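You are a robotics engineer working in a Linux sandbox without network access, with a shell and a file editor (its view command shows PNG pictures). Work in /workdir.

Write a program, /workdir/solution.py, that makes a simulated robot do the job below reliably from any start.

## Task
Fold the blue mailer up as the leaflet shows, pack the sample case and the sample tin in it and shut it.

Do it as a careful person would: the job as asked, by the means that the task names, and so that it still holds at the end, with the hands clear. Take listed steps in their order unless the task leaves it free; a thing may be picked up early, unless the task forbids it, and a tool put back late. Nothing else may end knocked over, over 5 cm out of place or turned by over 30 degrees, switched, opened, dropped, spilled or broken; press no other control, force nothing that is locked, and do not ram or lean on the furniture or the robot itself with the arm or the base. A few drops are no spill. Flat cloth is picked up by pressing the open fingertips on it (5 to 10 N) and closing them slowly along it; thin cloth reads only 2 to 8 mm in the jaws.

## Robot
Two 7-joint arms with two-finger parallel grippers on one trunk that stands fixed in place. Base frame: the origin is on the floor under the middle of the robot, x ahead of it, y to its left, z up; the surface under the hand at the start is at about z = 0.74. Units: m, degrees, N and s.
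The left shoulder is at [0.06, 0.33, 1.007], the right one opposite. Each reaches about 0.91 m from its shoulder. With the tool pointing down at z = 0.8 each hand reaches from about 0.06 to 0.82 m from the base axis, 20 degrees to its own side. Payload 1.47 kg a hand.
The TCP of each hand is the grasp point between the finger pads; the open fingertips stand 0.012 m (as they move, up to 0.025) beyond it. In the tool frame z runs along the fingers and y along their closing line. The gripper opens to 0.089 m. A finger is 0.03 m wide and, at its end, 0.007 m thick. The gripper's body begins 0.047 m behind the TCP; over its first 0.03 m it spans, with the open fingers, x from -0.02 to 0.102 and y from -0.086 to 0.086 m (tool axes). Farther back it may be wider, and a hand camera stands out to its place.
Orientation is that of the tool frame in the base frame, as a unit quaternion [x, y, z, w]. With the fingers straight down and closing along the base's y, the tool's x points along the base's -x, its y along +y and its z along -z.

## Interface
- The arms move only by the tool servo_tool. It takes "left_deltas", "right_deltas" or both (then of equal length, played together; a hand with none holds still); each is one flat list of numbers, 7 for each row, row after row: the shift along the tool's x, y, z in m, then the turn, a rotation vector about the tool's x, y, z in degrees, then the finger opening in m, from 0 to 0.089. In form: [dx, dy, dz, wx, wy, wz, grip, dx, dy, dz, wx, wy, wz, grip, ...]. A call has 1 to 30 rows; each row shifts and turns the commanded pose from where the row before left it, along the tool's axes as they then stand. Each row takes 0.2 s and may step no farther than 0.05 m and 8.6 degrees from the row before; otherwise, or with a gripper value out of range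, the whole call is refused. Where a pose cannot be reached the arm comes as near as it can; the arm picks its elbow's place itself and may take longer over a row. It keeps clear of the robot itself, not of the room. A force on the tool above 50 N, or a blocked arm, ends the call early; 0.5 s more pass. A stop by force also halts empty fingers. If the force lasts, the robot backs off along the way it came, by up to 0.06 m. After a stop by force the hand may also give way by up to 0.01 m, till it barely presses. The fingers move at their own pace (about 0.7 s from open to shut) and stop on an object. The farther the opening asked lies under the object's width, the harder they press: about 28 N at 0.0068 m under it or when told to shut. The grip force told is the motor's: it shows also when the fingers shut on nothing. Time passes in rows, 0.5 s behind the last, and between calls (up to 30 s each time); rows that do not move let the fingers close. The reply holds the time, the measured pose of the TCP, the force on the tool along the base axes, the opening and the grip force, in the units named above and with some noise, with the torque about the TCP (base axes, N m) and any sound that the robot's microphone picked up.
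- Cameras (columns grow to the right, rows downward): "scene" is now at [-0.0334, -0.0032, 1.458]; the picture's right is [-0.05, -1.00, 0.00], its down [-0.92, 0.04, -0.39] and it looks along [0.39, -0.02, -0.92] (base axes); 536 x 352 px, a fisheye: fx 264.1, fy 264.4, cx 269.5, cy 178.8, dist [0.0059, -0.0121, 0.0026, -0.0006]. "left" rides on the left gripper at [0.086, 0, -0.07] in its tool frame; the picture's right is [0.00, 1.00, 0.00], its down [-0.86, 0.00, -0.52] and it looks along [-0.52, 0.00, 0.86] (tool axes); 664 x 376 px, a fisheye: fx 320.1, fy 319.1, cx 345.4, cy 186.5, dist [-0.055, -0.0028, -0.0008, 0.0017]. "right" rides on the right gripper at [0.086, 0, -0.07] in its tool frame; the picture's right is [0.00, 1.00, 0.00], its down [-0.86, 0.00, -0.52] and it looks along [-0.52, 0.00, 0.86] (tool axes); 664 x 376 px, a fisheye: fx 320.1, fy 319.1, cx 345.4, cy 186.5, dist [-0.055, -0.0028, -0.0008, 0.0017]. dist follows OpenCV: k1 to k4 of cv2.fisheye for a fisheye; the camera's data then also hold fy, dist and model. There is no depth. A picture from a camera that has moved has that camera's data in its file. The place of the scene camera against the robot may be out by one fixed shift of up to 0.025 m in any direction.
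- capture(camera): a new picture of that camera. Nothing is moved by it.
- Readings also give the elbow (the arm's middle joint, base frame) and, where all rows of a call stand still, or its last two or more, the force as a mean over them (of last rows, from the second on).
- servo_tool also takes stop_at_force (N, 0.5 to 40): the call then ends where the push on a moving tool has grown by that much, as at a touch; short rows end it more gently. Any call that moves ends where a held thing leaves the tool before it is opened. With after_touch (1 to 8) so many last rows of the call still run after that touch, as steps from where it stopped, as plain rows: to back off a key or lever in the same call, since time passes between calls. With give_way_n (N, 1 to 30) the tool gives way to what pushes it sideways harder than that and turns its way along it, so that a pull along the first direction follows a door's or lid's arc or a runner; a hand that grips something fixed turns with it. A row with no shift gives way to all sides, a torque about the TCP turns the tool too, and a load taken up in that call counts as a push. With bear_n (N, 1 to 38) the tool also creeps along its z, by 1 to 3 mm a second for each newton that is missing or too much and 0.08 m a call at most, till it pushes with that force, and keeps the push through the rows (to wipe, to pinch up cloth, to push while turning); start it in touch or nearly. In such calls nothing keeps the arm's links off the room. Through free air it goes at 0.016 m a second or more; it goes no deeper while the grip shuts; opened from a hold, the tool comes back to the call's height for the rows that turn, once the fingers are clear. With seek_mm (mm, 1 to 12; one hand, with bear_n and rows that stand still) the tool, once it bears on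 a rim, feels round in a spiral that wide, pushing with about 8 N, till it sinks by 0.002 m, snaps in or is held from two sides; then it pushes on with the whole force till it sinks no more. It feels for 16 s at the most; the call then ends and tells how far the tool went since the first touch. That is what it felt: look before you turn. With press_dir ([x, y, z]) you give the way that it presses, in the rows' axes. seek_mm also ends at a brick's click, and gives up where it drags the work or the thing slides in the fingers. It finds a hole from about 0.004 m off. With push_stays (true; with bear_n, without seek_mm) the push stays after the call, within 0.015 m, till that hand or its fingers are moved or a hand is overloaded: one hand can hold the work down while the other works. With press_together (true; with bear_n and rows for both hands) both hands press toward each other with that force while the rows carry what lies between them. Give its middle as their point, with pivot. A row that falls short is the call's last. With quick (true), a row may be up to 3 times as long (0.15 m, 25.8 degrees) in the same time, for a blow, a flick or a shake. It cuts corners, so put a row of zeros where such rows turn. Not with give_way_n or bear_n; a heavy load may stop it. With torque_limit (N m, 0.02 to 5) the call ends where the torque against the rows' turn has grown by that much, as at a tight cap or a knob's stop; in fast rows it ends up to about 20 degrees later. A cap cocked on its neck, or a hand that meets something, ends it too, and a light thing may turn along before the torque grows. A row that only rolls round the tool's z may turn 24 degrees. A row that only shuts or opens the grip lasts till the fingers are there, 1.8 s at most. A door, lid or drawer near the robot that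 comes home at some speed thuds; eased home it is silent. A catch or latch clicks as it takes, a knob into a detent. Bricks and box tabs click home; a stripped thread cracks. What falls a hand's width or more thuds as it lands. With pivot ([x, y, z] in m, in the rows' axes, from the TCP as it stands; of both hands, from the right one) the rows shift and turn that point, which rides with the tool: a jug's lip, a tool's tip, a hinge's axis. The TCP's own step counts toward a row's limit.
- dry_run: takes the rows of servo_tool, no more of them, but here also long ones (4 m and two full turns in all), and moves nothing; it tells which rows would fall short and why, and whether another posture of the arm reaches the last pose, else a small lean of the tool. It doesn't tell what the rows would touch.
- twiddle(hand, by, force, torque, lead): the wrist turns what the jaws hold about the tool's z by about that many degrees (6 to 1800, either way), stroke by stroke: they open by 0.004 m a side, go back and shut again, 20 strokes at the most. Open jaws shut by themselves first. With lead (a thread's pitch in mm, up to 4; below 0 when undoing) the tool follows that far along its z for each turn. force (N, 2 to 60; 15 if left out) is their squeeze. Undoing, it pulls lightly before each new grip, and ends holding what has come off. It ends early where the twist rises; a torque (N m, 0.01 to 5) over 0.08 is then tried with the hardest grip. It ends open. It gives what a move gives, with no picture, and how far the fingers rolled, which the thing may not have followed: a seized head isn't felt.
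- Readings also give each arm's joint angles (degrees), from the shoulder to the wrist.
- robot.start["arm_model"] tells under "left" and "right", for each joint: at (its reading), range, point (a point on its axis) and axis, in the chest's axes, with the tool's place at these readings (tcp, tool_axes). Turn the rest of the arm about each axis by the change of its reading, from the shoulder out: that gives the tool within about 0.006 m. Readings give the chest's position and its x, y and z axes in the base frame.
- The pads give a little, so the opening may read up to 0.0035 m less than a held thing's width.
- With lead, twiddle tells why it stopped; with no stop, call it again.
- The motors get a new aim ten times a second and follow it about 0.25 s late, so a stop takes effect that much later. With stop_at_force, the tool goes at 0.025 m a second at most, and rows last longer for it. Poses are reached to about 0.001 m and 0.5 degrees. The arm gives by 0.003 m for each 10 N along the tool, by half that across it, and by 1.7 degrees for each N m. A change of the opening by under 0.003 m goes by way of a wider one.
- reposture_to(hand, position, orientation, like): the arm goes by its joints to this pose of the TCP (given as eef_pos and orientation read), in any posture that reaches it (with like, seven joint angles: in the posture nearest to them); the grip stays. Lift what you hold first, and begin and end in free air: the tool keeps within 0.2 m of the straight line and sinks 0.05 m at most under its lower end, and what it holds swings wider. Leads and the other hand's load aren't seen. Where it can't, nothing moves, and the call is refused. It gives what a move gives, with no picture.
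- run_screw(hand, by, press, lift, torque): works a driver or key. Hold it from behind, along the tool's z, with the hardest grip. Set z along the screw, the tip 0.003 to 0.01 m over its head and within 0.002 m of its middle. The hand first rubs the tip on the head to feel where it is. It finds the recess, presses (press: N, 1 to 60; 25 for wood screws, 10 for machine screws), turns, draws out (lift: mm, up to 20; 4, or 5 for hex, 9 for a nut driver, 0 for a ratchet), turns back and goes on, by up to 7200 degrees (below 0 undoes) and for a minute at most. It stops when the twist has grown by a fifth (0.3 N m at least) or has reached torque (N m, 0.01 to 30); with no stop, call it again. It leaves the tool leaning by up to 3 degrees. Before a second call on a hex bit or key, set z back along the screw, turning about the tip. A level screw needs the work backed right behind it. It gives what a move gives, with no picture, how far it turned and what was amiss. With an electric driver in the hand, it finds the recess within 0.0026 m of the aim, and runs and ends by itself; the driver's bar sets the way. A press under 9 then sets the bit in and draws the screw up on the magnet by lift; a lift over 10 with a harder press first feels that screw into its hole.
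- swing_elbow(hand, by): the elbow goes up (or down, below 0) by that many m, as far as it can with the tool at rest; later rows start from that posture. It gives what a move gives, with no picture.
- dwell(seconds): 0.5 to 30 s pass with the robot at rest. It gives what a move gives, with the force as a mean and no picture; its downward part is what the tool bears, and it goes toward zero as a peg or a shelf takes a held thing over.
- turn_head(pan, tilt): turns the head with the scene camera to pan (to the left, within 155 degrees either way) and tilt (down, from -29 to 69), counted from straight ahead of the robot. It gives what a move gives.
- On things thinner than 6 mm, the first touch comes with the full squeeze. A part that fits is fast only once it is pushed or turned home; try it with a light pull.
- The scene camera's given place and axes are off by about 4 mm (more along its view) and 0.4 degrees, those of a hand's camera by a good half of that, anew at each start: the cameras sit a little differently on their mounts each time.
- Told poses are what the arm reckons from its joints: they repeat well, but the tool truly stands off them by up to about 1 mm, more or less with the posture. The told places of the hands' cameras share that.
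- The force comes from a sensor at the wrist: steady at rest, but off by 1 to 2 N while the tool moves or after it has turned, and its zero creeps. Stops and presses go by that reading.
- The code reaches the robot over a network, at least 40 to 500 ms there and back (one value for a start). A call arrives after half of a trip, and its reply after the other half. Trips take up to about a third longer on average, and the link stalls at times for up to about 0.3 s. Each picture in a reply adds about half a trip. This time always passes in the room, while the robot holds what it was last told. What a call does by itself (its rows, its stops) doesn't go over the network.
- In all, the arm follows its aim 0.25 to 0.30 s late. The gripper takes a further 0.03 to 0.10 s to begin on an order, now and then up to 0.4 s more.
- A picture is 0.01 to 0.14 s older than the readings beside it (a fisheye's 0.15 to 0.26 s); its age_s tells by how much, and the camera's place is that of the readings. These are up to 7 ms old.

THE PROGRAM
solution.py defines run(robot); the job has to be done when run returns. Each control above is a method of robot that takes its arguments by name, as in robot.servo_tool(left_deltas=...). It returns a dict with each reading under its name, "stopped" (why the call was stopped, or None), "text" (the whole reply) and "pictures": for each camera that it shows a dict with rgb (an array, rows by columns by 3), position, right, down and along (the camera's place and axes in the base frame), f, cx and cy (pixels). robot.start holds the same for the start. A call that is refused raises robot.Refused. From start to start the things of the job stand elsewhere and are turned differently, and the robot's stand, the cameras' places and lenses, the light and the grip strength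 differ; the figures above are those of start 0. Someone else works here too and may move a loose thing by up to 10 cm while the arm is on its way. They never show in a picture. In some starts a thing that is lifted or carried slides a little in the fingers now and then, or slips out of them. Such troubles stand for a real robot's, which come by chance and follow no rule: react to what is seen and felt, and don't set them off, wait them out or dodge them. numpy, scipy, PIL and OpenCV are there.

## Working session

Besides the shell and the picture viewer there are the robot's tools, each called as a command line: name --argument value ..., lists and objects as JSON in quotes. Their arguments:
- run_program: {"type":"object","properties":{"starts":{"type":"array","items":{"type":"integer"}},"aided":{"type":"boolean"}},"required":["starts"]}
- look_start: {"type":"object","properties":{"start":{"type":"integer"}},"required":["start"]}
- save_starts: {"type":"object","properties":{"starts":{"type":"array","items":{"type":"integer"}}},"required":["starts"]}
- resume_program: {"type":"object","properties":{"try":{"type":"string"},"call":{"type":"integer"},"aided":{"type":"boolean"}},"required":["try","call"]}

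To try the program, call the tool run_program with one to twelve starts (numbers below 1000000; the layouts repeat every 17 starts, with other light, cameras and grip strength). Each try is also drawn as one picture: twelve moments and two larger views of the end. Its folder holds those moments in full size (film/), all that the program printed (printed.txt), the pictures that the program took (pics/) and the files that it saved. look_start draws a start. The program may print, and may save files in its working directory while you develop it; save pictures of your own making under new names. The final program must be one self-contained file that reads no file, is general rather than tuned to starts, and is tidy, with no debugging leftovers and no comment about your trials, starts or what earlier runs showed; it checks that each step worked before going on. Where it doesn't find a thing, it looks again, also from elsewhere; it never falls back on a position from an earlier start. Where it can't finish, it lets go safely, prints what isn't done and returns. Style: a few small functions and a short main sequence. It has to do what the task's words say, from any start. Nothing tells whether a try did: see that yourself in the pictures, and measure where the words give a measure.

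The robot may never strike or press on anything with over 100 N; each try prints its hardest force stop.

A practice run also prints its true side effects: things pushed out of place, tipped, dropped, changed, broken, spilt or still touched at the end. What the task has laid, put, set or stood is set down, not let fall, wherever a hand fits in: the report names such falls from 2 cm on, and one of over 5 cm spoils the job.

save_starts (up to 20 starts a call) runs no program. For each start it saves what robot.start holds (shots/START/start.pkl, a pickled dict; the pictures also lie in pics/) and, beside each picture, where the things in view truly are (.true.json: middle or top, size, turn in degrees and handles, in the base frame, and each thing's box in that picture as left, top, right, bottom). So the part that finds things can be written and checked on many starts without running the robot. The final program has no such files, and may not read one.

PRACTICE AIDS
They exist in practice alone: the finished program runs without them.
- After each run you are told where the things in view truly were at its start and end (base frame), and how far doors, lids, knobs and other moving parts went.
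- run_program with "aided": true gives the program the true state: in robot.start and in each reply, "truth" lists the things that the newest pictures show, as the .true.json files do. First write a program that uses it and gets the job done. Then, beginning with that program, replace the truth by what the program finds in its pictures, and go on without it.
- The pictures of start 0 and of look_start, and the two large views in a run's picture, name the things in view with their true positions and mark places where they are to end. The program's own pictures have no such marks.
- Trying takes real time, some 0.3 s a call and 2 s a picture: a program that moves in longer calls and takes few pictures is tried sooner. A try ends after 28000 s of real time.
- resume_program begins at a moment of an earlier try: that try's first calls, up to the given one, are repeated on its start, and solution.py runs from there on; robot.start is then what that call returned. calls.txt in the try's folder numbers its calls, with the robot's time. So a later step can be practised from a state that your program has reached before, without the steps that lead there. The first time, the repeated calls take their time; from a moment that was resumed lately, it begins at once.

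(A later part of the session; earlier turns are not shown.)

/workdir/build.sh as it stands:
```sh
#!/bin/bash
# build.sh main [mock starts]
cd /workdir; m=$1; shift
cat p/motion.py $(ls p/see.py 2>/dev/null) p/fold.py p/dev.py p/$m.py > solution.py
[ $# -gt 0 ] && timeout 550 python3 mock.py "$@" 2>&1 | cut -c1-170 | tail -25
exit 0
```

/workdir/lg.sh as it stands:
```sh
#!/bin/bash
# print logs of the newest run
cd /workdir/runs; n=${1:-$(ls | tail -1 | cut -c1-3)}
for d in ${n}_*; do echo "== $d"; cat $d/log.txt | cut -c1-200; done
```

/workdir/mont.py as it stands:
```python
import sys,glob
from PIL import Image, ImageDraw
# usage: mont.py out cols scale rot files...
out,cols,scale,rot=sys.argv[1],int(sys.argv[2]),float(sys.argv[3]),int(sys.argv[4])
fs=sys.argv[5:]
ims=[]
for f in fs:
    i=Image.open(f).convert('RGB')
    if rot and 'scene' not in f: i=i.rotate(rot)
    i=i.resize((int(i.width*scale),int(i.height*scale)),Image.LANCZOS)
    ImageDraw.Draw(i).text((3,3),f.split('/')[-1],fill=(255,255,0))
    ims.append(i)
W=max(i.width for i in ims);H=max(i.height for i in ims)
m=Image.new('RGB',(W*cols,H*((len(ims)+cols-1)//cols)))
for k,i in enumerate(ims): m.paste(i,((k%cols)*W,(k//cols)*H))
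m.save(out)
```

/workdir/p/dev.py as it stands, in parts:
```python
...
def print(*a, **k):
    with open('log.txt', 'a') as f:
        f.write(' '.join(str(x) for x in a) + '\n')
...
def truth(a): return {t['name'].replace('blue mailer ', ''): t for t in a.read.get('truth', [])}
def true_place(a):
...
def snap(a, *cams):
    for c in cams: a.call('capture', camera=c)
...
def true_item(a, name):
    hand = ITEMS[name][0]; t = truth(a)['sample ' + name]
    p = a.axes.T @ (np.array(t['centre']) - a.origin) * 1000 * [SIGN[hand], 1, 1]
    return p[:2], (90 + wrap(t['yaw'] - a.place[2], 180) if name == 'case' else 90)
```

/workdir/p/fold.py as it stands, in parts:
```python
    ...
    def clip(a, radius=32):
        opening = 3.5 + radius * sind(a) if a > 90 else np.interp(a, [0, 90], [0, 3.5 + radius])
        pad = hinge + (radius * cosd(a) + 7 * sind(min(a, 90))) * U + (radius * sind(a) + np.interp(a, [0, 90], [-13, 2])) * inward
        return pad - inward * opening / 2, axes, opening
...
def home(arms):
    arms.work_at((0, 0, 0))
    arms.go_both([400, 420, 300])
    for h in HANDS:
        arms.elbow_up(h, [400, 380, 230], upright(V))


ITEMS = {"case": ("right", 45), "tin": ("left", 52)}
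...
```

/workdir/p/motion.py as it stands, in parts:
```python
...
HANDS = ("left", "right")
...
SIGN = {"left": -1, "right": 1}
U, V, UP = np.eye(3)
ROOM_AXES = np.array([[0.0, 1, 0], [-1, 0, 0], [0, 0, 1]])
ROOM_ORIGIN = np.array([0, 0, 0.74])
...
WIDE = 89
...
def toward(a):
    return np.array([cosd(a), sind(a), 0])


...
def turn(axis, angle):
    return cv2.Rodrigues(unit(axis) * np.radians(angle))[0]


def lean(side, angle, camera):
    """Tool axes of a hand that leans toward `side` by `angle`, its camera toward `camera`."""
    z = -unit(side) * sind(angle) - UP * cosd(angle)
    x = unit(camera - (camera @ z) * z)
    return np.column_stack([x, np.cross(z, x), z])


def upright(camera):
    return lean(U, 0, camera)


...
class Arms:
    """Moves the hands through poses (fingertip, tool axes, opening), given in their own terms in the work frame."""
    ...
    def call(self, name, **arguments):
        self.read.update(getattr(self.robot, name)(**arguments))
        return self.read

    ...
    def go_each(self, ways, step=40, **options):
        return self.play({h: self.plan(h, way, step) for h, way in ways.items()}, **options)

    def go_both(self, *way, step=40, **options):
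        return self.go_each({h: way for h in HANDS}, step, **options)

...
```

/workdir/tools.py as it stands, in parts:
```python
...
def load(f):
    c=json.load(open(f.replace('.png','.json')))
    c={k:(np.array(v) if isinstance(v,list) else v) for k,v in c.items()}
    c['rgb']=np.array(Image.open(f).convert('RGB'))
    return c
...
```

View /workdir/v/a.png

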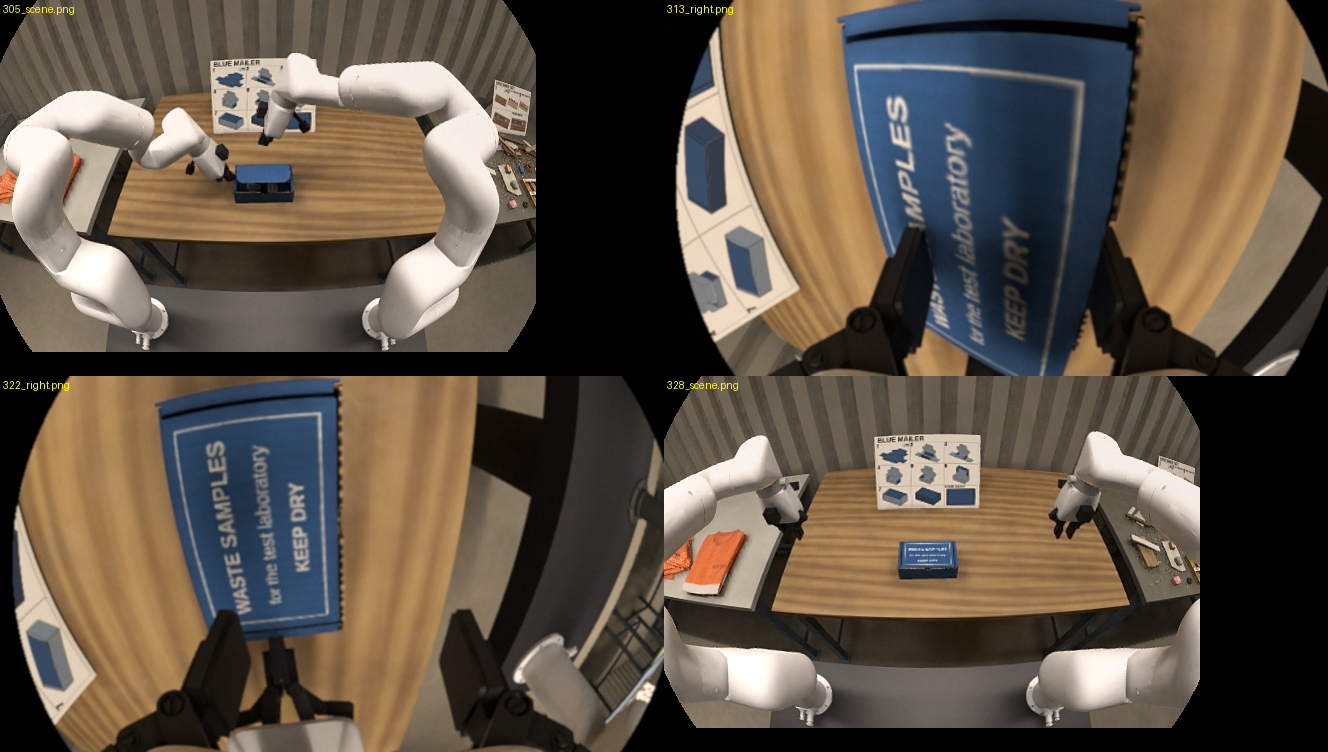

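```bash
cd /workdir
cp -r p p_030; python3 - <<'E'
import numpy as np,cv2
from tools import *
ims=[]
for n in range(17):
    c=load(f'shots/{n}/pics/000_scene.png'); ims.append(cv2.resize(c['rgb'],None,fx=.72,fy=.72,interpolation=cv2.INTER_AREA))
ims+= [ims[0]*0]*3
Image.fromarray(np.vstack([np.hstack(ims[i:i+4]) for i in range(0,20,4)])).save('v/a.png')
E
```

```text
(no output)
```

View /workdir/v/a.png

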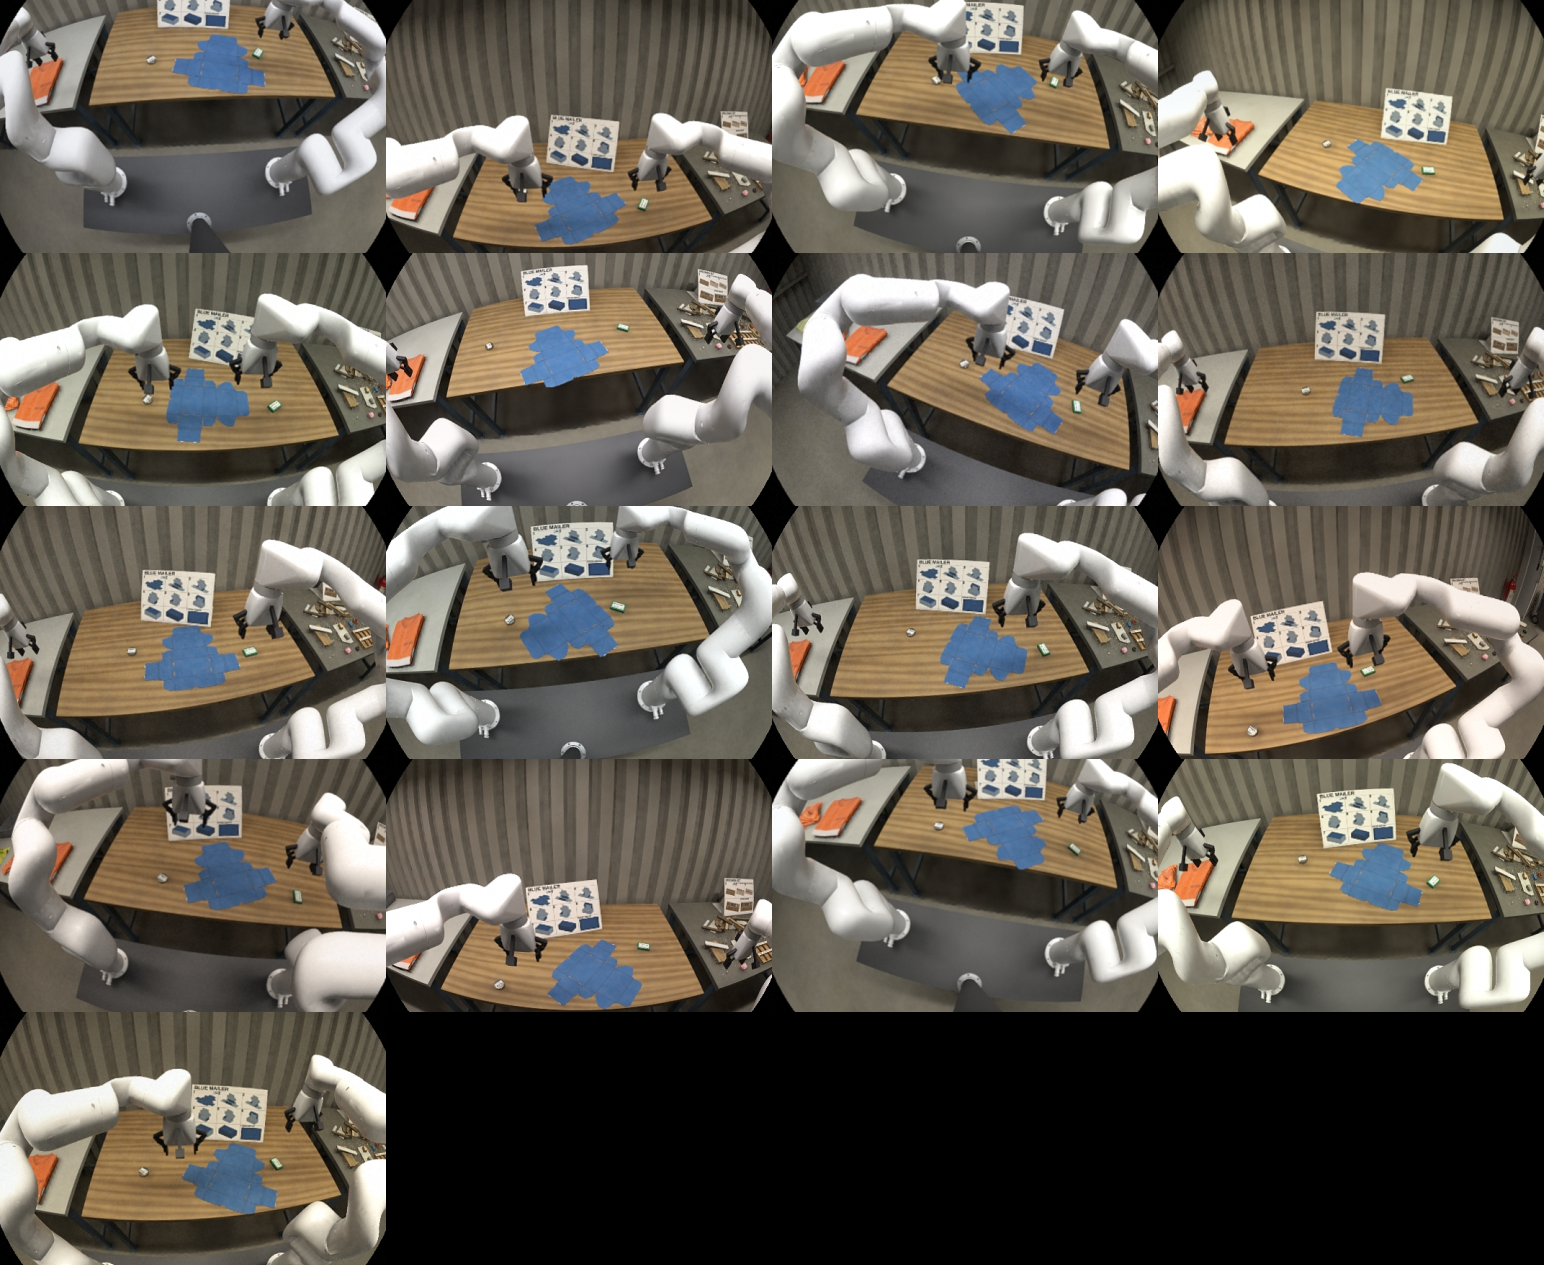

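```bash
cd /workdir && cat > p/c1.py <<'E'
def run(robot):
    arms = Arms(robot); arms.call('turn_head', pan=0, tilt=52)
    home(arms); snap(arms, 'scene'); T = truth(arms); place = true_place(arms)
    items = {n: true_item(arms, n) for n in ITEMS}
    pickle.dump((place, T), open('truth.pkl', 'wb'))
    v = (place[:2] + 52 * toward(place[2] + 90)[:2])[1]
    arms.go_both(([170, v - 20, 240], lean(-V, 28, V), 0)); snap(arms, *HANDS)
    arms.go_both(([110, v - 40, 220], lean(-V, 10, U), 0)); snap(arms, *HANDS)
    arms.go_each({ITEMS[n][0]: [([*p, 110], upright(toward(c)), WIDE)] for n, (p, c) in items.items()}); snap(arms, *HANDS)
    arms.go_each({ITEMS[n][0]: [[*p, 45]] for n, (p, c) in items.items()}); snap(arms, *HANDS)
    print(items, {n: true_item(arms, n) for n in ITEMS if 'sample ' + n in truth(arms)})
E
./build.sh c1 3 5 6 14
```

```text
MOCK call 2 run:508 home:440 go_both:196 go_each:193 play:176 _logged:468 short 0 hands 450 table 261 ('left', [-44, -25, 27, 124, 11, 79, 158]) ('right', [-25, -22, 11, 
mock ok 3 17 calls 23 s
MOCK call 2 run:508 home:440 go_both:196 go_each:193 play:176 _logged:468 short 0 hands 469 table 310 ('left', [-40, -24, 24, 124, 10, 78, 160]) ('right', [-19, -22, 6, 1
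mock ok 5 17 calls 25 s
MOCK call 3 run:508 home:440 go_both:196 go_each:193 play:176 _logged:468 short 0 hands 468 table 288 ('left', [-26, -22, 12, 124, 5, 78, 165]) ('right', [-2, -22, -7, 12
mock ok 6 18 calls 33 s
MOCK call 3 run:508 home:440 go_both:196 go_each:193 play:176 _logged:468 short 0 hands 506 table 279 ('left', [-26, -22, 12, 125, 5, 77, 164]) ('right', [8, -23, -16, 12
mock ok 14 18 calls 35 s
```

run_program --starts '[3,5,6,14]' --aided true

```text
start 3: the program ran to its end; ended at 25 s after 17 calls; force stops 0; side effects: none; picture: runs/031_start3/film.png
truly, at the start (base frame, m): blue mailer middle [0.69, 0.029, 0.741], turned 61.0 degrees; sample case middle [0.678, -0.218, 0.749], turned 99.0 degrees; blue mailer inside top [0.686, 0.031, 0.743], turned 61.0 degrees; sample tin middle [0.74, 0.364, 0.749], turned 138.0 degrees; plywood slab middle [0.659, -0.868, 0.758], turned -1.0 degrees; plastic moulding middle [0.689, -0.873, 0.779], turned -115.0 degrees; plasterboard slab middle [0.655, -0.881, 0.746], turned -13.0 degrees; old slat middle [0.696, -0.871, 0.77], turned -109.0 degrees; insulation chunk middle [0.495, -1.0, 0.756], turned -75.0 degrees
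truly, at the end (base frame, m): blue mailer middle [0.69, 0.029, 0.741], turned 61.0 degrees; sample case middle [0.678, -0.218, 0.749], turned 99.0 degrees; blue mailer inside top [0.686, 0.031, 0.743], turned 61.0 degrees; sample tin middle [0.761, 0.311, 0.749], turned 140.0 degrees; blue mailer left front ear middle [0.707, -0.112, 0.741], turned to -0.0 degrees (shut 90.0, open 0.0); blue mailer left inner wall middle [0.594, -0.14, 0.741], turned to 0.0 degrees (shut 90.0, open 0.0); blue mailer left wall top middle [0.611, -0.111, 0.741], turned to 0.0 degrees (shut 90.0, open 0.0); blue mailer left outer wall middle [0.628, -0.08, 0.741], turned to -0.0 degrees (shut 90.0, open 0.0); blue mailer right inner wall middle [0.785, 0.198, 0.741], turned to 0.0 degrees (shut 90.0, open 0.0); blue mailer right wall top middle [0.768, 0.168, 0.741], turned to 0.0 degrees (shut 90.0, open 0.0); blue mailer right back ear middle [0.672, 0.169, 0.741], turned to 0.0 degrees (shut 90.0, open 0.0); blue mailer right lid wing middle [0.593, 0.204, 0.741], turned to 0.0 degrees (shut 90.0, open 0.0); blue mailer left back ear middle [0.561, -0.029, 0.741], turned to 0.0 degrees (shut 90.0, open 0.0); blue mailer front wall middle [0.764, -0.013, 0.741], turned to 0.0 degrees (shut 90.0, open 0.0); blue mailer right outer wall middle [0.751, 0.138, 0.741], turned to -0.0 degrees (shut 90.0, open 0.0); blue mailer right front ear middle [0.819, 0.087, 0.741], turned to -0.0 degrees (shut 90.0, open 0.0)
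truly, parts that move: blue mailer tuck flap turns from 90 (shut) to 0 (open) degrees: -0 at the start, -0 to -0 on the way, -0 at the end; blue mailer right lid wing turns from 90 (shut) to 0 (open) degrees: 0 at the start, 0 to 0 on the way, 0 at the end; blue mailer lid turns from 90 (shut) to 0 (open) degrees: -0 at the start, -0 to -0 on the way, -0 at the end; blue mailer left inner wall turns from 90 (shut) to 0 (open) degrees: 0 at the start, 0 to 0 on the way, 0 at the end; blue mailer right back ear turns from 90 (shut) to 0 (open) degrees: 0 at the start, 0 to 0 on the way, 0 at the end; blue mailer left wall top turns from 90 (shut) to 0 (open) degrees: 0 at the start, 0 to 0 on the way, 0 at the end; blue mailer left outer wall turns from 90 (shut) to 0 (open) degrees: -0 at the start, -0 to -0 on the way, -0 at the end; blue mailer back wall turns from 90 (shut) to 0 (open) degrees: -0 at the start, -0 to -0 on the way, -0 at the end

start 5: the program ran to its end; ended at 30 s after 17 calls; force stops 0; side effects: none; picture: runs/031_start5/film.png
truly, at the start (base frame, m): blue mailer middle [0.574, -0.057, 0.741], turned -73.0 degrees; sample case middle [0.767, -0.424, 0.749], turned -123.0 degrees; blue mailer inside top [0.578, -0.056, 0.743], turned -73.0 degrees; sample tin middle [0.767, 0.364, 0.749], turned -154.0 degrees
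truly, at the end (base frame, m): blue mailer middle [0.574, -0.057, 0.741], turned -73.0 degrees; sample case middle [0.767, -0.424, 0.749], turned -123.0 degrees; blue mailer inside top [0.578, -0.056, 0.743], turned -73.0 degrees; sample tin middle [0.698, 0.435, 0.749], turned -160.0 degrees; blue mailer right inner wall middle [0.63, -0.243, 0.741], turned to 0.0 degrees (shut 90.0, open 0.0); blue mailer left lid wing middle [0.707, 0.092, 0.741], turned to 0.0 degrees (shut 90.0, open 0.0); blue mailer right outer wall middle [0.61, -0.177, 0.741], turned to -0.0 degrees (shut 90.0, open 0.0); blue mailer right back ear middle [0.688, -0.142, 0.741], turned to 0.0 degrees (shut 90.0, open 0.0); blue mailer right lid wing middle [0.767, -0.109, 0.741], turned to 0.0 degrees (shut 90.0, open 0.0); blue mailer left back ear middle [0.622, 0.076, 0.741], turned to 0.0 degrees (shut 90.0, open 0.0); blue mailer right front ear middle [0.526, -0.19, 0.741], turned to -0.0 degrees (shut 90.0, open 0.0); blue mailer left inner wall middle [0.519, 0.129, 0.741], turned to 0.0 degrees (shut 90.0, open 0.0); blue mailer tuck flap middle [0.814, 0.015, 0.741], turned to -0.0 degrees (shut 90.0, open 0.0); blue mailer left wall top middle [0.529, 0.096, 0.741], turned to 0.0 degrees (shut 90.0, open 0.0); blue mailer lid middle [0.737, -0.008, 0.741], turned to -0.0 degrees (shut 90.0, open 0.0); blue mailer left outer wall middle [0.539, 0.063, 0.741], turned to -0.0 degrees (shut 90.0, open 0.0)
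truly, parts that move: blue mailer right front ear turns from 90 (shut) to 0 (open) degrees: -0 at the start, -0 to -0 on the way, -0 at the end; blue mailer right inner wall turns from 90 (shut) to 0 (open) degrees: 0 at the start, 0 to 0 on the way, 0 at the end; blue mailer right wall top turns from 90 (shut) to 0 (open) degrees: 0 at the start, 0 to 0 on the way, 0 at the end; blue mailer left inner wall turns from 90 (shut) to 0 (open) degrees: 0 at the start, 0 to 0 on the way, 0 at the end; blue mailer right outer wall turns from 90 (shut) to 0 (open) degrees: -0 at the start, -0 to -0 on the way, -0 at the end; blue mailer left wall top turns from 90 (shut) to 0 (open) degrees: 0 at the start, 0 to 0 on the way, 0 at the end; blue mailer left outer wall turns from 90 (shut) to 0 (open) degrees: -0 at the start, -0 to -0 on the way, -0 at the end; blue mailer front wall turns from 90 (shut) to 0 (open) degrees: -0 at the start, -0 to -0 on the way, -0 at the end

start 6: the program ran to its end; ended at 35 s after 18 calls; force stops 0; side effects: none; picture: runs/031_start6/film.png
truly, at the start (base frame, m): blue mailer middle [0.512, 0.005, 0.741], turned -111.0 degrees; sample case middle [0.571, -0.284, 0.749], turned 11.0 degrees; blue mailer inside top [0.515, 0.003, 0.743], turned -111.0 degrees; sample tin middle [0.604, 0.335, 0.749], turned 149.0 degrees; blue mailer left front ear middle [0.475, 0.142, 0.741], turned to -0.0 degrees (shut 90.0, open 0.0); blue mailer right inner wall middle [0.44, -0.176, 0.741], turned to 0.0 degrees (shut 90.0, open 0.0); blue mailer front wall middle [0.432, 0.036, 0.741], turned to 0.0 degrees (shut 90.0, open 0.0); blue mailer left outer wall middle [0.557, 0.121, 0.741], turned to -0.0 degrees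 (shut 90.0, open 0.0); blue mailer left wall top middle [0.57, 0.154, 0.741], turned to 0.0 degrees (shut 90.0, open 0.0); blue mailer right wall top middle [0.453, -0.144, 0.741], turned to 0.0 degrees (shut 90.0, open 0.0); blue mailer left inner wall middle [0.583, 0.186, 0.741], turned to 0.0 degrees (shut 90.0, open 0.0); blue mailer right outer wall middle [0.466, -0.111, 0.741], turned to -0.0 degrees (shut 90.0, open 0.0); blue mailer right front ear middle [0.392, -0.07, 0.741], turned to -0.0 degrees (shut 90.0, open 0.0); blue mailer right back ear middle [0.548, -0.132, 0.741], turned to 0.0 degrees (shut 90.0, open 0.0); blue mailer left back ear middle [0.632, 0.08, 0.741], turned to 0.0 degrees (shut 90.0, open 0.0); blue mailer back wall middle [0.591, -0.026, 0.741], turned to -0.0 degrees (shut 90.0, open 0.0)
truly, at the end (base frame, m): blue mailer middle [0.512, 0.005, 0.741], turned -111.0 degrees; sample case middle [0.571, -0.284, 0.749], turned 11.0 degrees; blue mailer inside top [0.515, 0.003, 0.743], turned -111.0 degrees; sample tin middle [0.604, 0.335, 0.749], turned 149.0 degrees; blue mailer right lid wing middle [0.631, -0.155, 0.741], turned to 0.0 degrees (shut 90.0, open 0.0); blue mailer left inner wall middle [0.583, 0.186, 0.741], turned to 0.0 degrees (shut 90.0, open 0.0); blue mailer right back ear middle [0.548, -0.132, 0.741], turned to 0.0 degrees (shut 90.0, open 0.0); blue mailer right inner wall middle [0.44, -0.176, 0.741], turned to 0.0 degrees (shut 90.0, open 0.0); blue mailer right wall top middle [0.453, -0.144, 0.741], turned to 0.0 degrees (shut 90.0, open 0.0); blue mailer left wall top middle [0.57, 0.154, 0.741], turned to 0.0 degrees (shut 90.0, open 0.0); blue mailer right outer wall middle [0.466, -0.111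, 0.741], turned to -0.0 degrees (shut 90.0, open 0.0); blue mailer left outer wall middle [0.557, 0.121, 0.741], turned to -0.0 degrees (shut 90.0, open 0.0); blue mailer left front ear middle [0.475, 0.142, 0.741], turned to -0.0 degrees (shut 90.0, open 0.0); blue mailer lid middle [0.669, -0.057, 0.741], turned to -0.0 degrees (shut 90.0, open 0.0); blue mailer left back ear middle [0.632, 0.08, 0.741], turned to 0.0 degrees (shut 90.0, open 0.0); blue mailer back wall middle [0.591, -0.026, 0.741], turned to -0.0 degrees (shut 90.0, open 0.0)
truly, parts that move: blue mailer left front ear turns from 90 (shut) to 0 (open) degrees: -0 at the start, -0 to -0 on the way, -0 at the end; blue mailer right inner wall turns from 90 (shut) to 0 (open) degrees: 0 at the start, 0 to 0 on the way, 0 at the end; blue mailer front wall turns from 90 (shut) to 0 (open) degrees: 0 at the start, 0 to 0 on the way, 0 at the end; blue mailer left outer wall turns from 90 (shut) to 0 (open) degrees: -0 at the start, -0 to -0 on the way, -0 at the end; blue mailer left wall top turns from 90 (shut) to 0 (open) degrees: 0 at the start, 0 to 0 on the way, 0 at the end; blue mailer right wall top turns from 90 (shut) to 0 (open) degrees: 0 at the start, 0 to 0 on the way, 0 at the end; blue mailer left inner wall turns from 90 (shut) to 0 (open) degrees: 0 at the start, 0 to 0 on the way, 0 at the end; blue mailer right outer wall turns from 90 (shut) to 0 (open) degrees: -0 at the start, -0 to -0 on the way, -0 at the end

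start 14: the program ran to its end; ended at 37 s after 18 calls; force stops 0; side effects: none; picture: runs/031_start14/film.png
truly, at the start (base frame, m): blue mailer middle [0.675, -0.05, 0.741], turned 122.0 degrees; sample case middle [0.591, -0.43, 0.749], turned 55.0 degrees; blue mailer inside top [0.671, -0.052, 0.743], turned 122.0 degrees; sample tin middle [0.581, 0.282, 0.749], turned -95.0 degrees; blue mailer left lid wing middle [0.587, -0.229, 0.741], turned to 0.0 degrees (shut 90.0, open 0.0); blue mailer tuck flap middle [0.463, -0.182, 0.741], turned to -0.0 degrees (shut 90.0, open 0.0); blue mailer left back ear middle [0.664, -0.191, 0.741], turned to 0.0 degrees (shut 90.0, open 0.0); blue mailer lid middle [0.531, -0.14, 0.741], turned to -0.0 degrees (shut 90.0, open 0.0); blue mailer back wall middle [0.602, -0.095, 0.741], turned to -0.0 degrees (shut 90.0, open 0.0); blue mailer right inner wall middle [0.571, 0.115, 0.741], turned to 0.0 degrees (shut 90.0, open 0.0); blue mailer left wall top middle [0.76, -0.185, 0.741], turned to 0.0 degrees (shut 90.0, open 0.0); blue mailer left outer wall middle [0.741, -0.155, 0.741], turned to -0.0 degrees (shut 90.0, open 0.0); blue mailer left inner wall middle [0.778, -0.214, 0.741], turned to 0.0 degrees (shut 90.0, open 0.0); blue mailer right wall top middle [0.59, 0.086, 0.741], turned to 0.0 degrees (shut 90.0, open 0.0); blue mailer right lid wing middle [0.475, -0.051, 0.741], turned to 0.0 degrees (shut 90.0, open 0.0); blue mailer right back ear middle [0.543, 0.002, 0.741], turned to 0.0 degrees (shut 90.0, open 0.0)
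truly, at the end (base frame, m): blue mailer middle [0.675, -0.05, 0.741], turned 122.0 degrees; sample case middle [0.591, -0.43, 0.749], turned 55.0 degrees; blue mailer inside top [0.671, -0.052, 0.743], turned 122.0 degrees; sample tin middle [0.581, 0.282, 0.749], turned -95.0 degrees; blue mailer right inner wall middle [0.571, 0.115, 0.741], turned to 0.0 degrees (shut 90.0, open 0.0); blue mailer right wall top middle [0.59, 0.086, 0.741], turned to 0.0 degrees (shut 90.0, open 0.0); blue mailer left lid wing middle [0.587, -0.229, 0.741], turned to 0.0 degrees (shut 90.0, open 0.0); blue mailer right front ear middle [0.685, 0.092, 0.741], turned to -0.0 degrees (shut 90.0, open 0.0); blue mailer right outer wall middle [0.608, 0.056, 0.741], turned to -0.0 degrees (shut 90.0, open 0.0); blue mailer left back ear middle [0.664, -0.191, 0.741], turned to 0.0 degrees (shut 90.0, open 0.0); blue mailer tuck flap middle [0.463, -0.182, 0.741], turned to -0.0 degrees (shut 90.0, open 0.0); blue mailer right back ear middle [0.543, 0.002, 0.741], turned to 0.0 degrees (shut 90.0, open 0.0); blue mailer left inner wall middle [0.778, -0.214, 0.741], turned to 0.0 degrees (shut 90.0, open 0.0); blue mailer lid middle [0.531, -0.14, 0.741], turned to -0.0 degrees (shut 90.0, open 0.0); blue mailer left outer wall middle [0.741, -0.155, 0.741], turned to -0.0 degrees (shut 90.0, open 0.0); blue mailer front wall middle [0.747, -0.004, 0.741], turned to 0.0 degrees (shut 90.0, open 0.0)
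truly, parts that move: blue mailer left lid wing turns from 90 (shut) to 0 (open) degrees: 0 at the start, 0 to 0 on the way, 0 at the end; blue mailer tuck flap turns from 90 (shut) to 0 (open) degrees: -0 at the start, -0 to -0 on the way, -0 at the end; blue mailer left back ear turns from 90 (shut) to 0 (open) degrees: 0 at the start, 0 to 0 on the way, 0 at the end; blue mailer lid turns from 90 (shut) to 0 (open) degrees: -0 at the start, -0 to -0 on the way, -0 at the end; blue mailer back wall turns from 90 (shut) to 0 (open) degrees: -0 at the start, -0 to -0 on the way, -0 at the end; blue mailer right inner wall turns from 90 (shut) to 0 (open) degrees: 0 at the start, 0 to 0 on the way, 0 at the end; blue mailer left wall top turns from 90 (shut) to 0 (open) degrees: 0 at the start, 0 to 0 on the way, 0 at the end; blue mailer left outer wall turns from 90 (shut) to 0 (open) degrees: -0 at the start, -0 to -0 on the way, -0 at the end
```

```bash
cd /workdir && ./lg.sh && python3 mont.py v/a.png 4 0.6 0 $(ls runs/031_start{3,5,6}/pics/*.png | grep -v scene | grep -v /000)
```

```text
== 031_start14
   JOINTS 3 right [ 10. -23. -17. 125.  -7.  78. 176.]
{'case': (array([430., 591.]), np.float64(145.0)), 'tin': (array([282., 581.]), 90)} {'case': (array([430., 591.]), np.float64(145.0)), 'tin': (array([282., 581.]), 90)}
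== 031_start3
{'case': (array([218., 678.]), np.float64(9.0)), 'tin': (array([364., 740.]), 90)} {'case': (array([218., 678.]), np.float64(9.0)), 'tin': (array([311., 761.]), 90)}
== 031_start5
   JOINTS 2 right [-20. -22.   7. 125.   3.  78. 166.]
{'case': (array([424., 767.]), np.float64(147.0)), 'tin': (array([364., 767.]), 90)} {'case': (array([424., 767.]), np.float64(147.0)), 'tin': (array([435., 698.]), 90)}
== 031_start6
   JOINTS 3 right [ -3. -22.  -6. 125.  -2.  77. 171.]
{'case': (array([284., 571.]), np.float64(101.0)), 'tin': (array([335., 604.]), 90)} {'case': (array([284., 571.]), np.float64(101.0)), 'tin': (array([335., 604.]), 90)}
```

View /workdir/v/a.png

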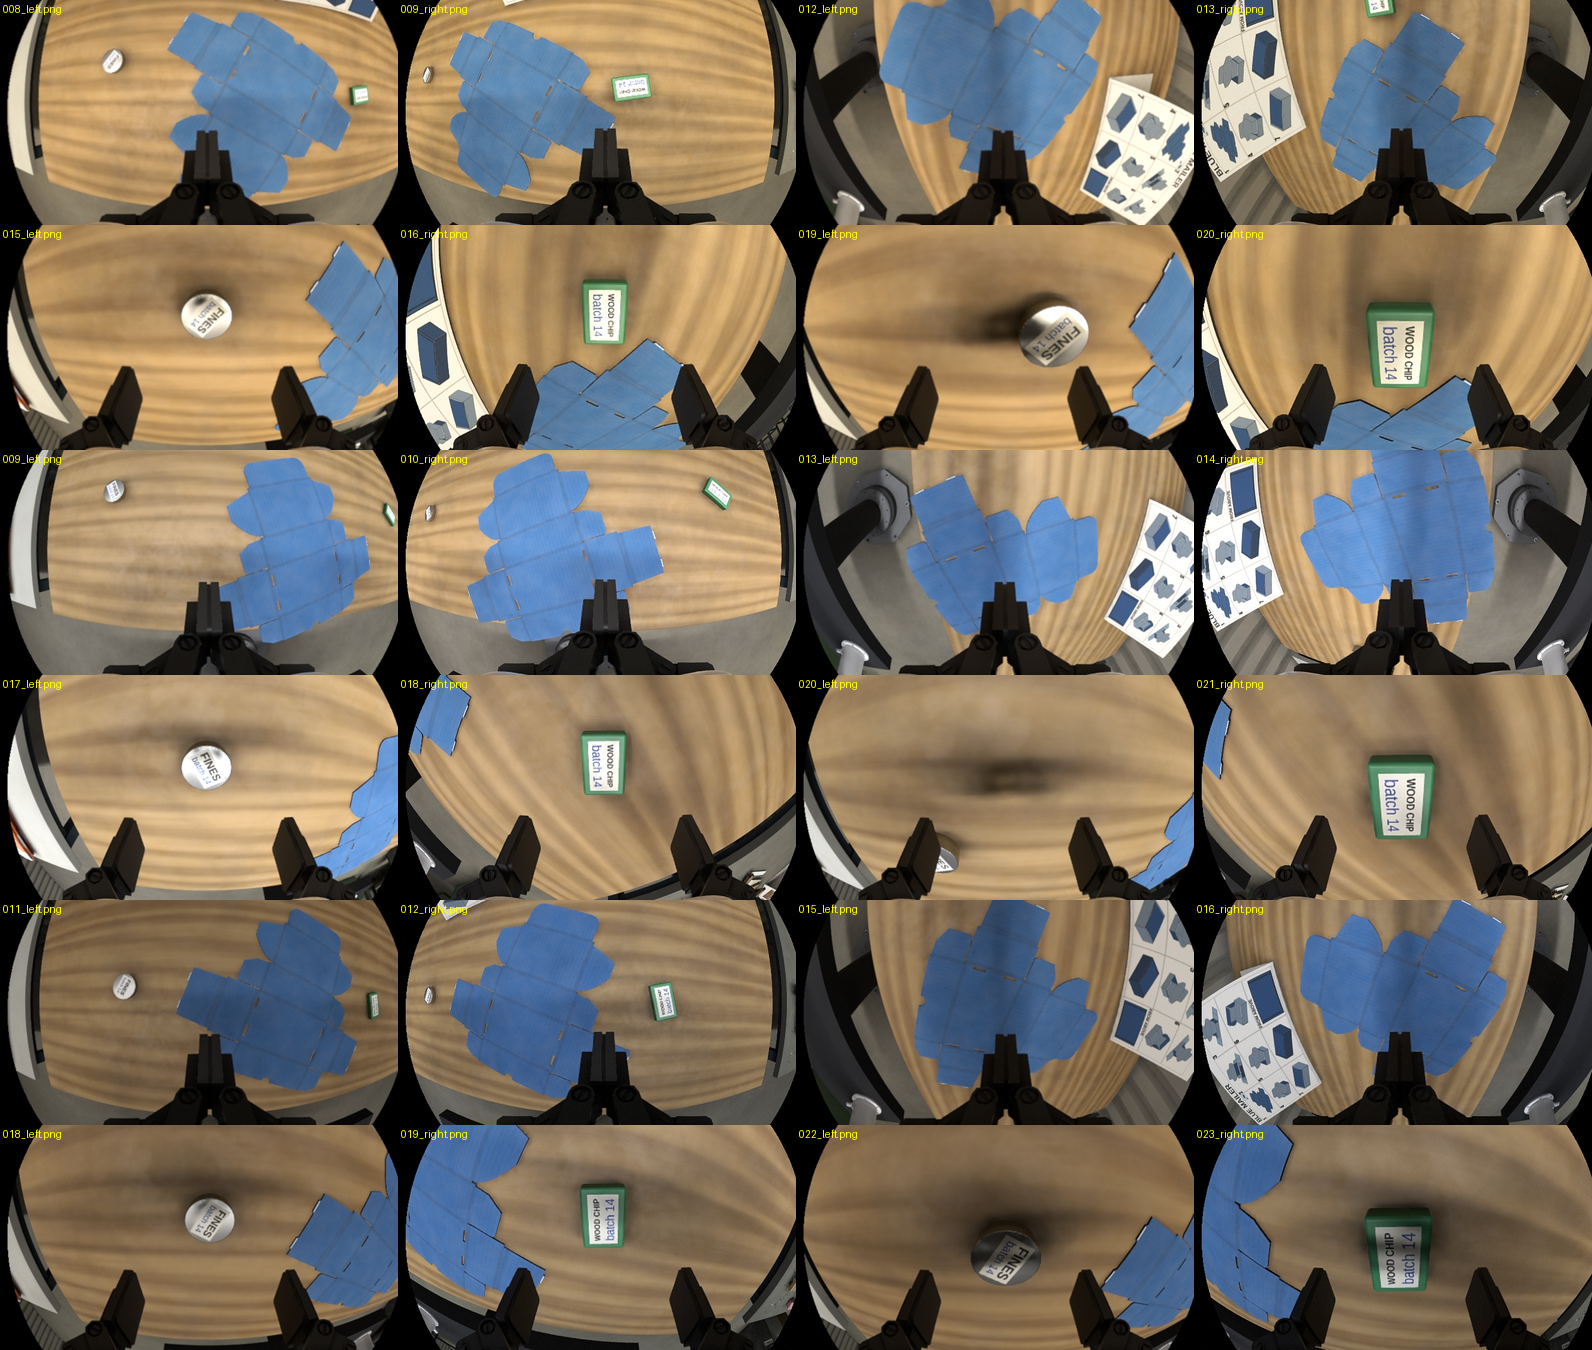

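```bash
cd /workdir && cat > p/see.py <<'E'


# ---------------------------------------------------------------- the mailer's shape

def mirrored(half):
    return half + [(-u, v) for u, v in half[::-1]]


def panel_tree():
    """Each panel's parent, its hinge (way out and distance from the middle) and its outline in the flat blank."""
    tree = {"back": ("base", V, 54, mirrored([(90, 54), (90, 117.1)])),
            "front": ("base", -V, 54, mirrored([(90, -54), (90, -116.5), (10, -116.5), (6, -108)])),
            "lid": ("back", V, 117.1, mirrored([(82.2, 117.1), (82.2, 221.7)])),
            "tuck": ("lid", V, 221.7, mirrored([(77, 221.7), (77, 258), (71, 272), (57, 278)]))}
    ear = [(90, 56.5), (139.5, 56.5), (139.5, 99), (115, 114), (90, 115.5)]
    wing = [(82.2, 119), (102, 123), (119, 133), (131, 148), (135, 165), (135, 195), (82.2, 214)]
    for side, sign in SIGN.items():
        for name, parent, distance, outline in (
                ("back ear", "back", 90, ear),
                ("front ear", "front", 90, [(u, -v) for u, v in ear]),
                ("wing", "lid", 82.2, wing),
                ("outer", "base", 93.2, [(93.2, -54), (156.3, -54), (156.3, 54), (93.2, 54)]),
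                ("top", side + " outer", 156.3, [(156.3, -54), (163.2, -51), (163.2, 51), (156.3, 54)]),
                ("inner", side + " top", 163.2, [(163.2, -51), (224, -48), (224, 48), (163.2, 51)])):
            tree[side + " " + name] = (parent, sign * U, distance, [(sign * u, v) for u, v in outline])
    return tree


PANELS = panel_tree()
BASE = mirrored([(93.2, -54), (93.2, 54)])


def card_faces(place, angles):
    """The corners (in the room) and the normal of each panel, with the hinges at these angles."""
    frames = {"base": (turn(UP, place[2]), np.array([*place[:2], 1.5]), BASE)}
    for (name, (parent, out, distance, outline)), angle in zip(PANELS.items(), angles):
        axes, origin, _ = frames[parent]
        folded = axes @ turn([out[1], -out[0], 0], angle)
        frames[name] = (folded, origin + (axes - folded) @ out * distance, outline)
    return [(origin + outline @ axes.T[:2], axes[:, 2]) for axes, origin, outline in frames.values()]


# ---------------------------------------------------------------- pictures

class View:
    """A picture, and its camera's place in the room as corrected by `mount` (a shift and a turn)."""

    def __init__(self, camera, picture, mount):
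        self.camera, self.picture = camera, picture
        told = ROOM_AXES.T @ np.column_stack([picture[key] for key in ("right", "down", "along")])
        self.position = ROOM_AXES.T @ (picture["position"] - ROOM_ORIGIN) * 1000 + told @ mount[:3]
        self.axes = told @ mount_turn(mount)

    def flatten(self, middle, z, pixel=1.25, size=512):
        """Resample the picture onto a level square and sort its colours."""
        self.z, self.pixel, self.corner = z, pixel, np.array(middle[:2]) - pixel * (size - 1) / 2
        u, v = np.meshgrid(*(self.corner[:, None] + pixel * np.arange(size)))
        rays = (np.dstack([u, v, np.full_like(u, z)]) - self.position) @ self.axes
        radius = np.hypot(rays[..., 0], rays[..., 1]) + 1e-9
        angle = np.arctan2(radius, rays[..., 2])
        lens = self.picture
        scale = angle * np.polyval([*lens["dist"][::-1], 1], angle ** 2) / radius
        pixels = rays[..., :2] * scale[..., None] * [lens["f"], lens["fy"]] + [lens["cx"], lens["cy"]]
        self.rgb = cv2.remap(np.float32(lens["rgb"]), np.float32(pixels), None, cv2.INTER_LINEAR)
        red, green, blue = cv2.split(self.rgb)
        self.tint = (blue - red) / (blue + red + 12)
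        self.green = (green - np.maximum(red, blue)) / (green + 12) > 0.08
        self.blue = np.clip((self.tint + 0.05) / 0.25, 0, 1) * ~self.green
        self.wood = (self.tint < -0.2) & ~self.green
        telling = np.uint8(self.wood | (self.blue == 1))
        self.known = np.float32(cv2.morphologyEx(telling, cv2.MORPH_CLOSE, np.ones((5, 5))))
        return self

    def outline(self, faces, mount):
        """The card as it would show in the square, if the camera were off by a further `mount`."""
        image = np.zeros(self.blue.shape, np.float32)
        position, back = self.position + self.axes @ mount[:3], self.axes @ mount_turn(mount) @ self.axes.T
        for corners, normal in faces:
            rays = (corners - position + normal * np.copysign(1.5, normal @ (position - corners[0]))) @ back
            points = self.position[:2] + rays[:, :2] * (self.z - self.position[2]) / np.minimum(rays[:, 2:], -10)
            cv2.fillPoly(image, [np.int32((points - self.corner) / self.pixel * 16)], 1, shift=4)
        return image

    def misfit(self, faces, mount, cells):
        """Where the card should show and doesn't, or the reverse, summed up in cells. The robot counts for neither."""
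        difference = (self.outline(faces, mount) - self.blue) * self.known
        return cv2.resize(difference, (cells, cells), interpolation=cv2.INTER_AREA).ravel() * len(difference) / cells


def mount_turn(mount):
    """The turn of a camera on its mount, given in tenths of a degree."""
    return cv2.Rodrigues(np.radians(mount[3:] / 10))[0]


def settle(misfit, guess, doubt):
    """Gauss-Newton from coarse to fine. `doubt` tells how far each number may be from its guess."""
    free, x = np.flatnonzero(doubt), np.array(guess, float)
    for cells, step in ((16, 5), (32, 2.5), (64, 1.5)):
        for _ in range(6):
            slopes = np.array([misfit(x + d, cells) - misfit(x - d, cells) for d in np.eye(len(x))[free] * step]) / 2 / step
            prior = (step / doubt[free]) ** 2
            change = np.linalg.solve(slopes @ slopes.T + np.diag(prior), slopes @ misfit(x, cells) + prior * (x - guess)[free])
            x[free] -= np.clip(change, -3 * step, 3 * step)
            if abs(change).max() < step / 4:
                break
    return x
E
cat > t1.py <<'E'
import glob,pickle,time,sys
from tools import load,Image
exec(open('p/motion.py').read()+open('p/see.py').read())
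np.set_printoptions(precision=1,suppress=True,linewidth=200)
CAMS=['left','right','scene'];ims=[]
for d in sorted(glob.glob('runs/031*')):
    place,T=pickle.load(open(d+'/truth.pkl','rb'))
    fs=sorted(glob.glob(d+'/pics/*.png'));sc=[f for f in fs if 'scene' in f][-1];hs=[f for f in fs if 'scene' not in f and '/000' not in f][:4]
    mid=place[:2]+52*toward(place[2]+90)[:2]
    t=time.time()
    views=[View(f.split('_')[-1][:-4],load(f),np.zeros(6)).flatten(mid,3) for f in hs+[sc]]
    t1=time.time()
    def misfit(x,cells):
        faces=card_faces(x[:3],np.zeros(16));m=dict(zip(CAMS,x[3:].reshape(3,6)))
        return np.concatenate([v.misfit(faces,m[v.camera],cells)*(.4 if v.camera=='scene' else 1) for v in views])
    x=settle(misfit,np.r_[place+[15,-20,3],np.zeros(18)],np.array([30,30,5]+[2,2,3,3,3,3]*2+[15,15,15,4,4,4.]))
    print(d,x[:3]-place,x[3:].reshape(3,6).round(1).tolist(),'%.1f %.1f'%(t1-t,time.time()-t1))
    m=dict(zip(CAMS,x[3:].reshape(3,6)))
    pickle.dump((x,m),open(d+'/cal.pkl','wb'))
    if not ims:
      for f in hs[:2]:
        c=f.split('_')[-1][:-4];v=View(c,load(f),m[c]).flatten(mid,3,.5,1100);im=np.uint8(v.rgb).copy()
        for cs,n in card_faces(x[:3],np.zeros(16)): cv2.polylines(im,[np.int32((cs[:,:2]-v.corner)/v.pixel*16)],True,(255,255,255),1,cv2.LINE_AA,4)
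        R=cv2.getRotationMatrix2D((549.5,549.5),x[2],1);ims.append(cv2.warpAffine(im,R,(1100,1100))[::-1][70:920])
Image.fromarray(np.vstack(ims[:1])).resize((1650,1275)).save('v/a.png')
E
python3 t1.py
```

```text
runs/031_start14 [ 1.4 -2.5  0.2] [[-0.5, -2.0, -7.0, -12.4, -0.6, -1.6], [4.0, 0.7, -0.5, -2.3, 3.6, -2.7], [-2.8, 13.5, -1.5, -2.0, 0.8, -1.4]] 0.2 2.0
runs/031_start3 [-0.6 -1.1  0.1] [[-0.3, -2.6, -4.9, -7.3, 2.1, -0.6], [1.5, 2.5, 0.0, -1.3, -0.9, -1.7], [11.0, 3.6, 4.8, 0.4, 0.3, 1.1]] 0.1 2.1
runs/031_start5 [0.9 0.3 0.2] [[1.1, 1.3, -4.2, -1.8, -1.8, -0.3], [1.7, 1.8, -0.7, 0.1, -1.0, 0.5], [8.5, 9.7, 5.6, -0.4, 0.6, -0.8]] 0.2 1.9
runs/031_start6 [ 0.5  0.4 -0. ] [[-2.4, -1.0, -2.7, -1.0, 0.6, -0.7], [1.1, 0.0, 0.7, -1.8, -1.4, 4.2], [-3.1, 15.6, -1.3, -1.0, -0.2, -0.1]] 0.1 2.1
```

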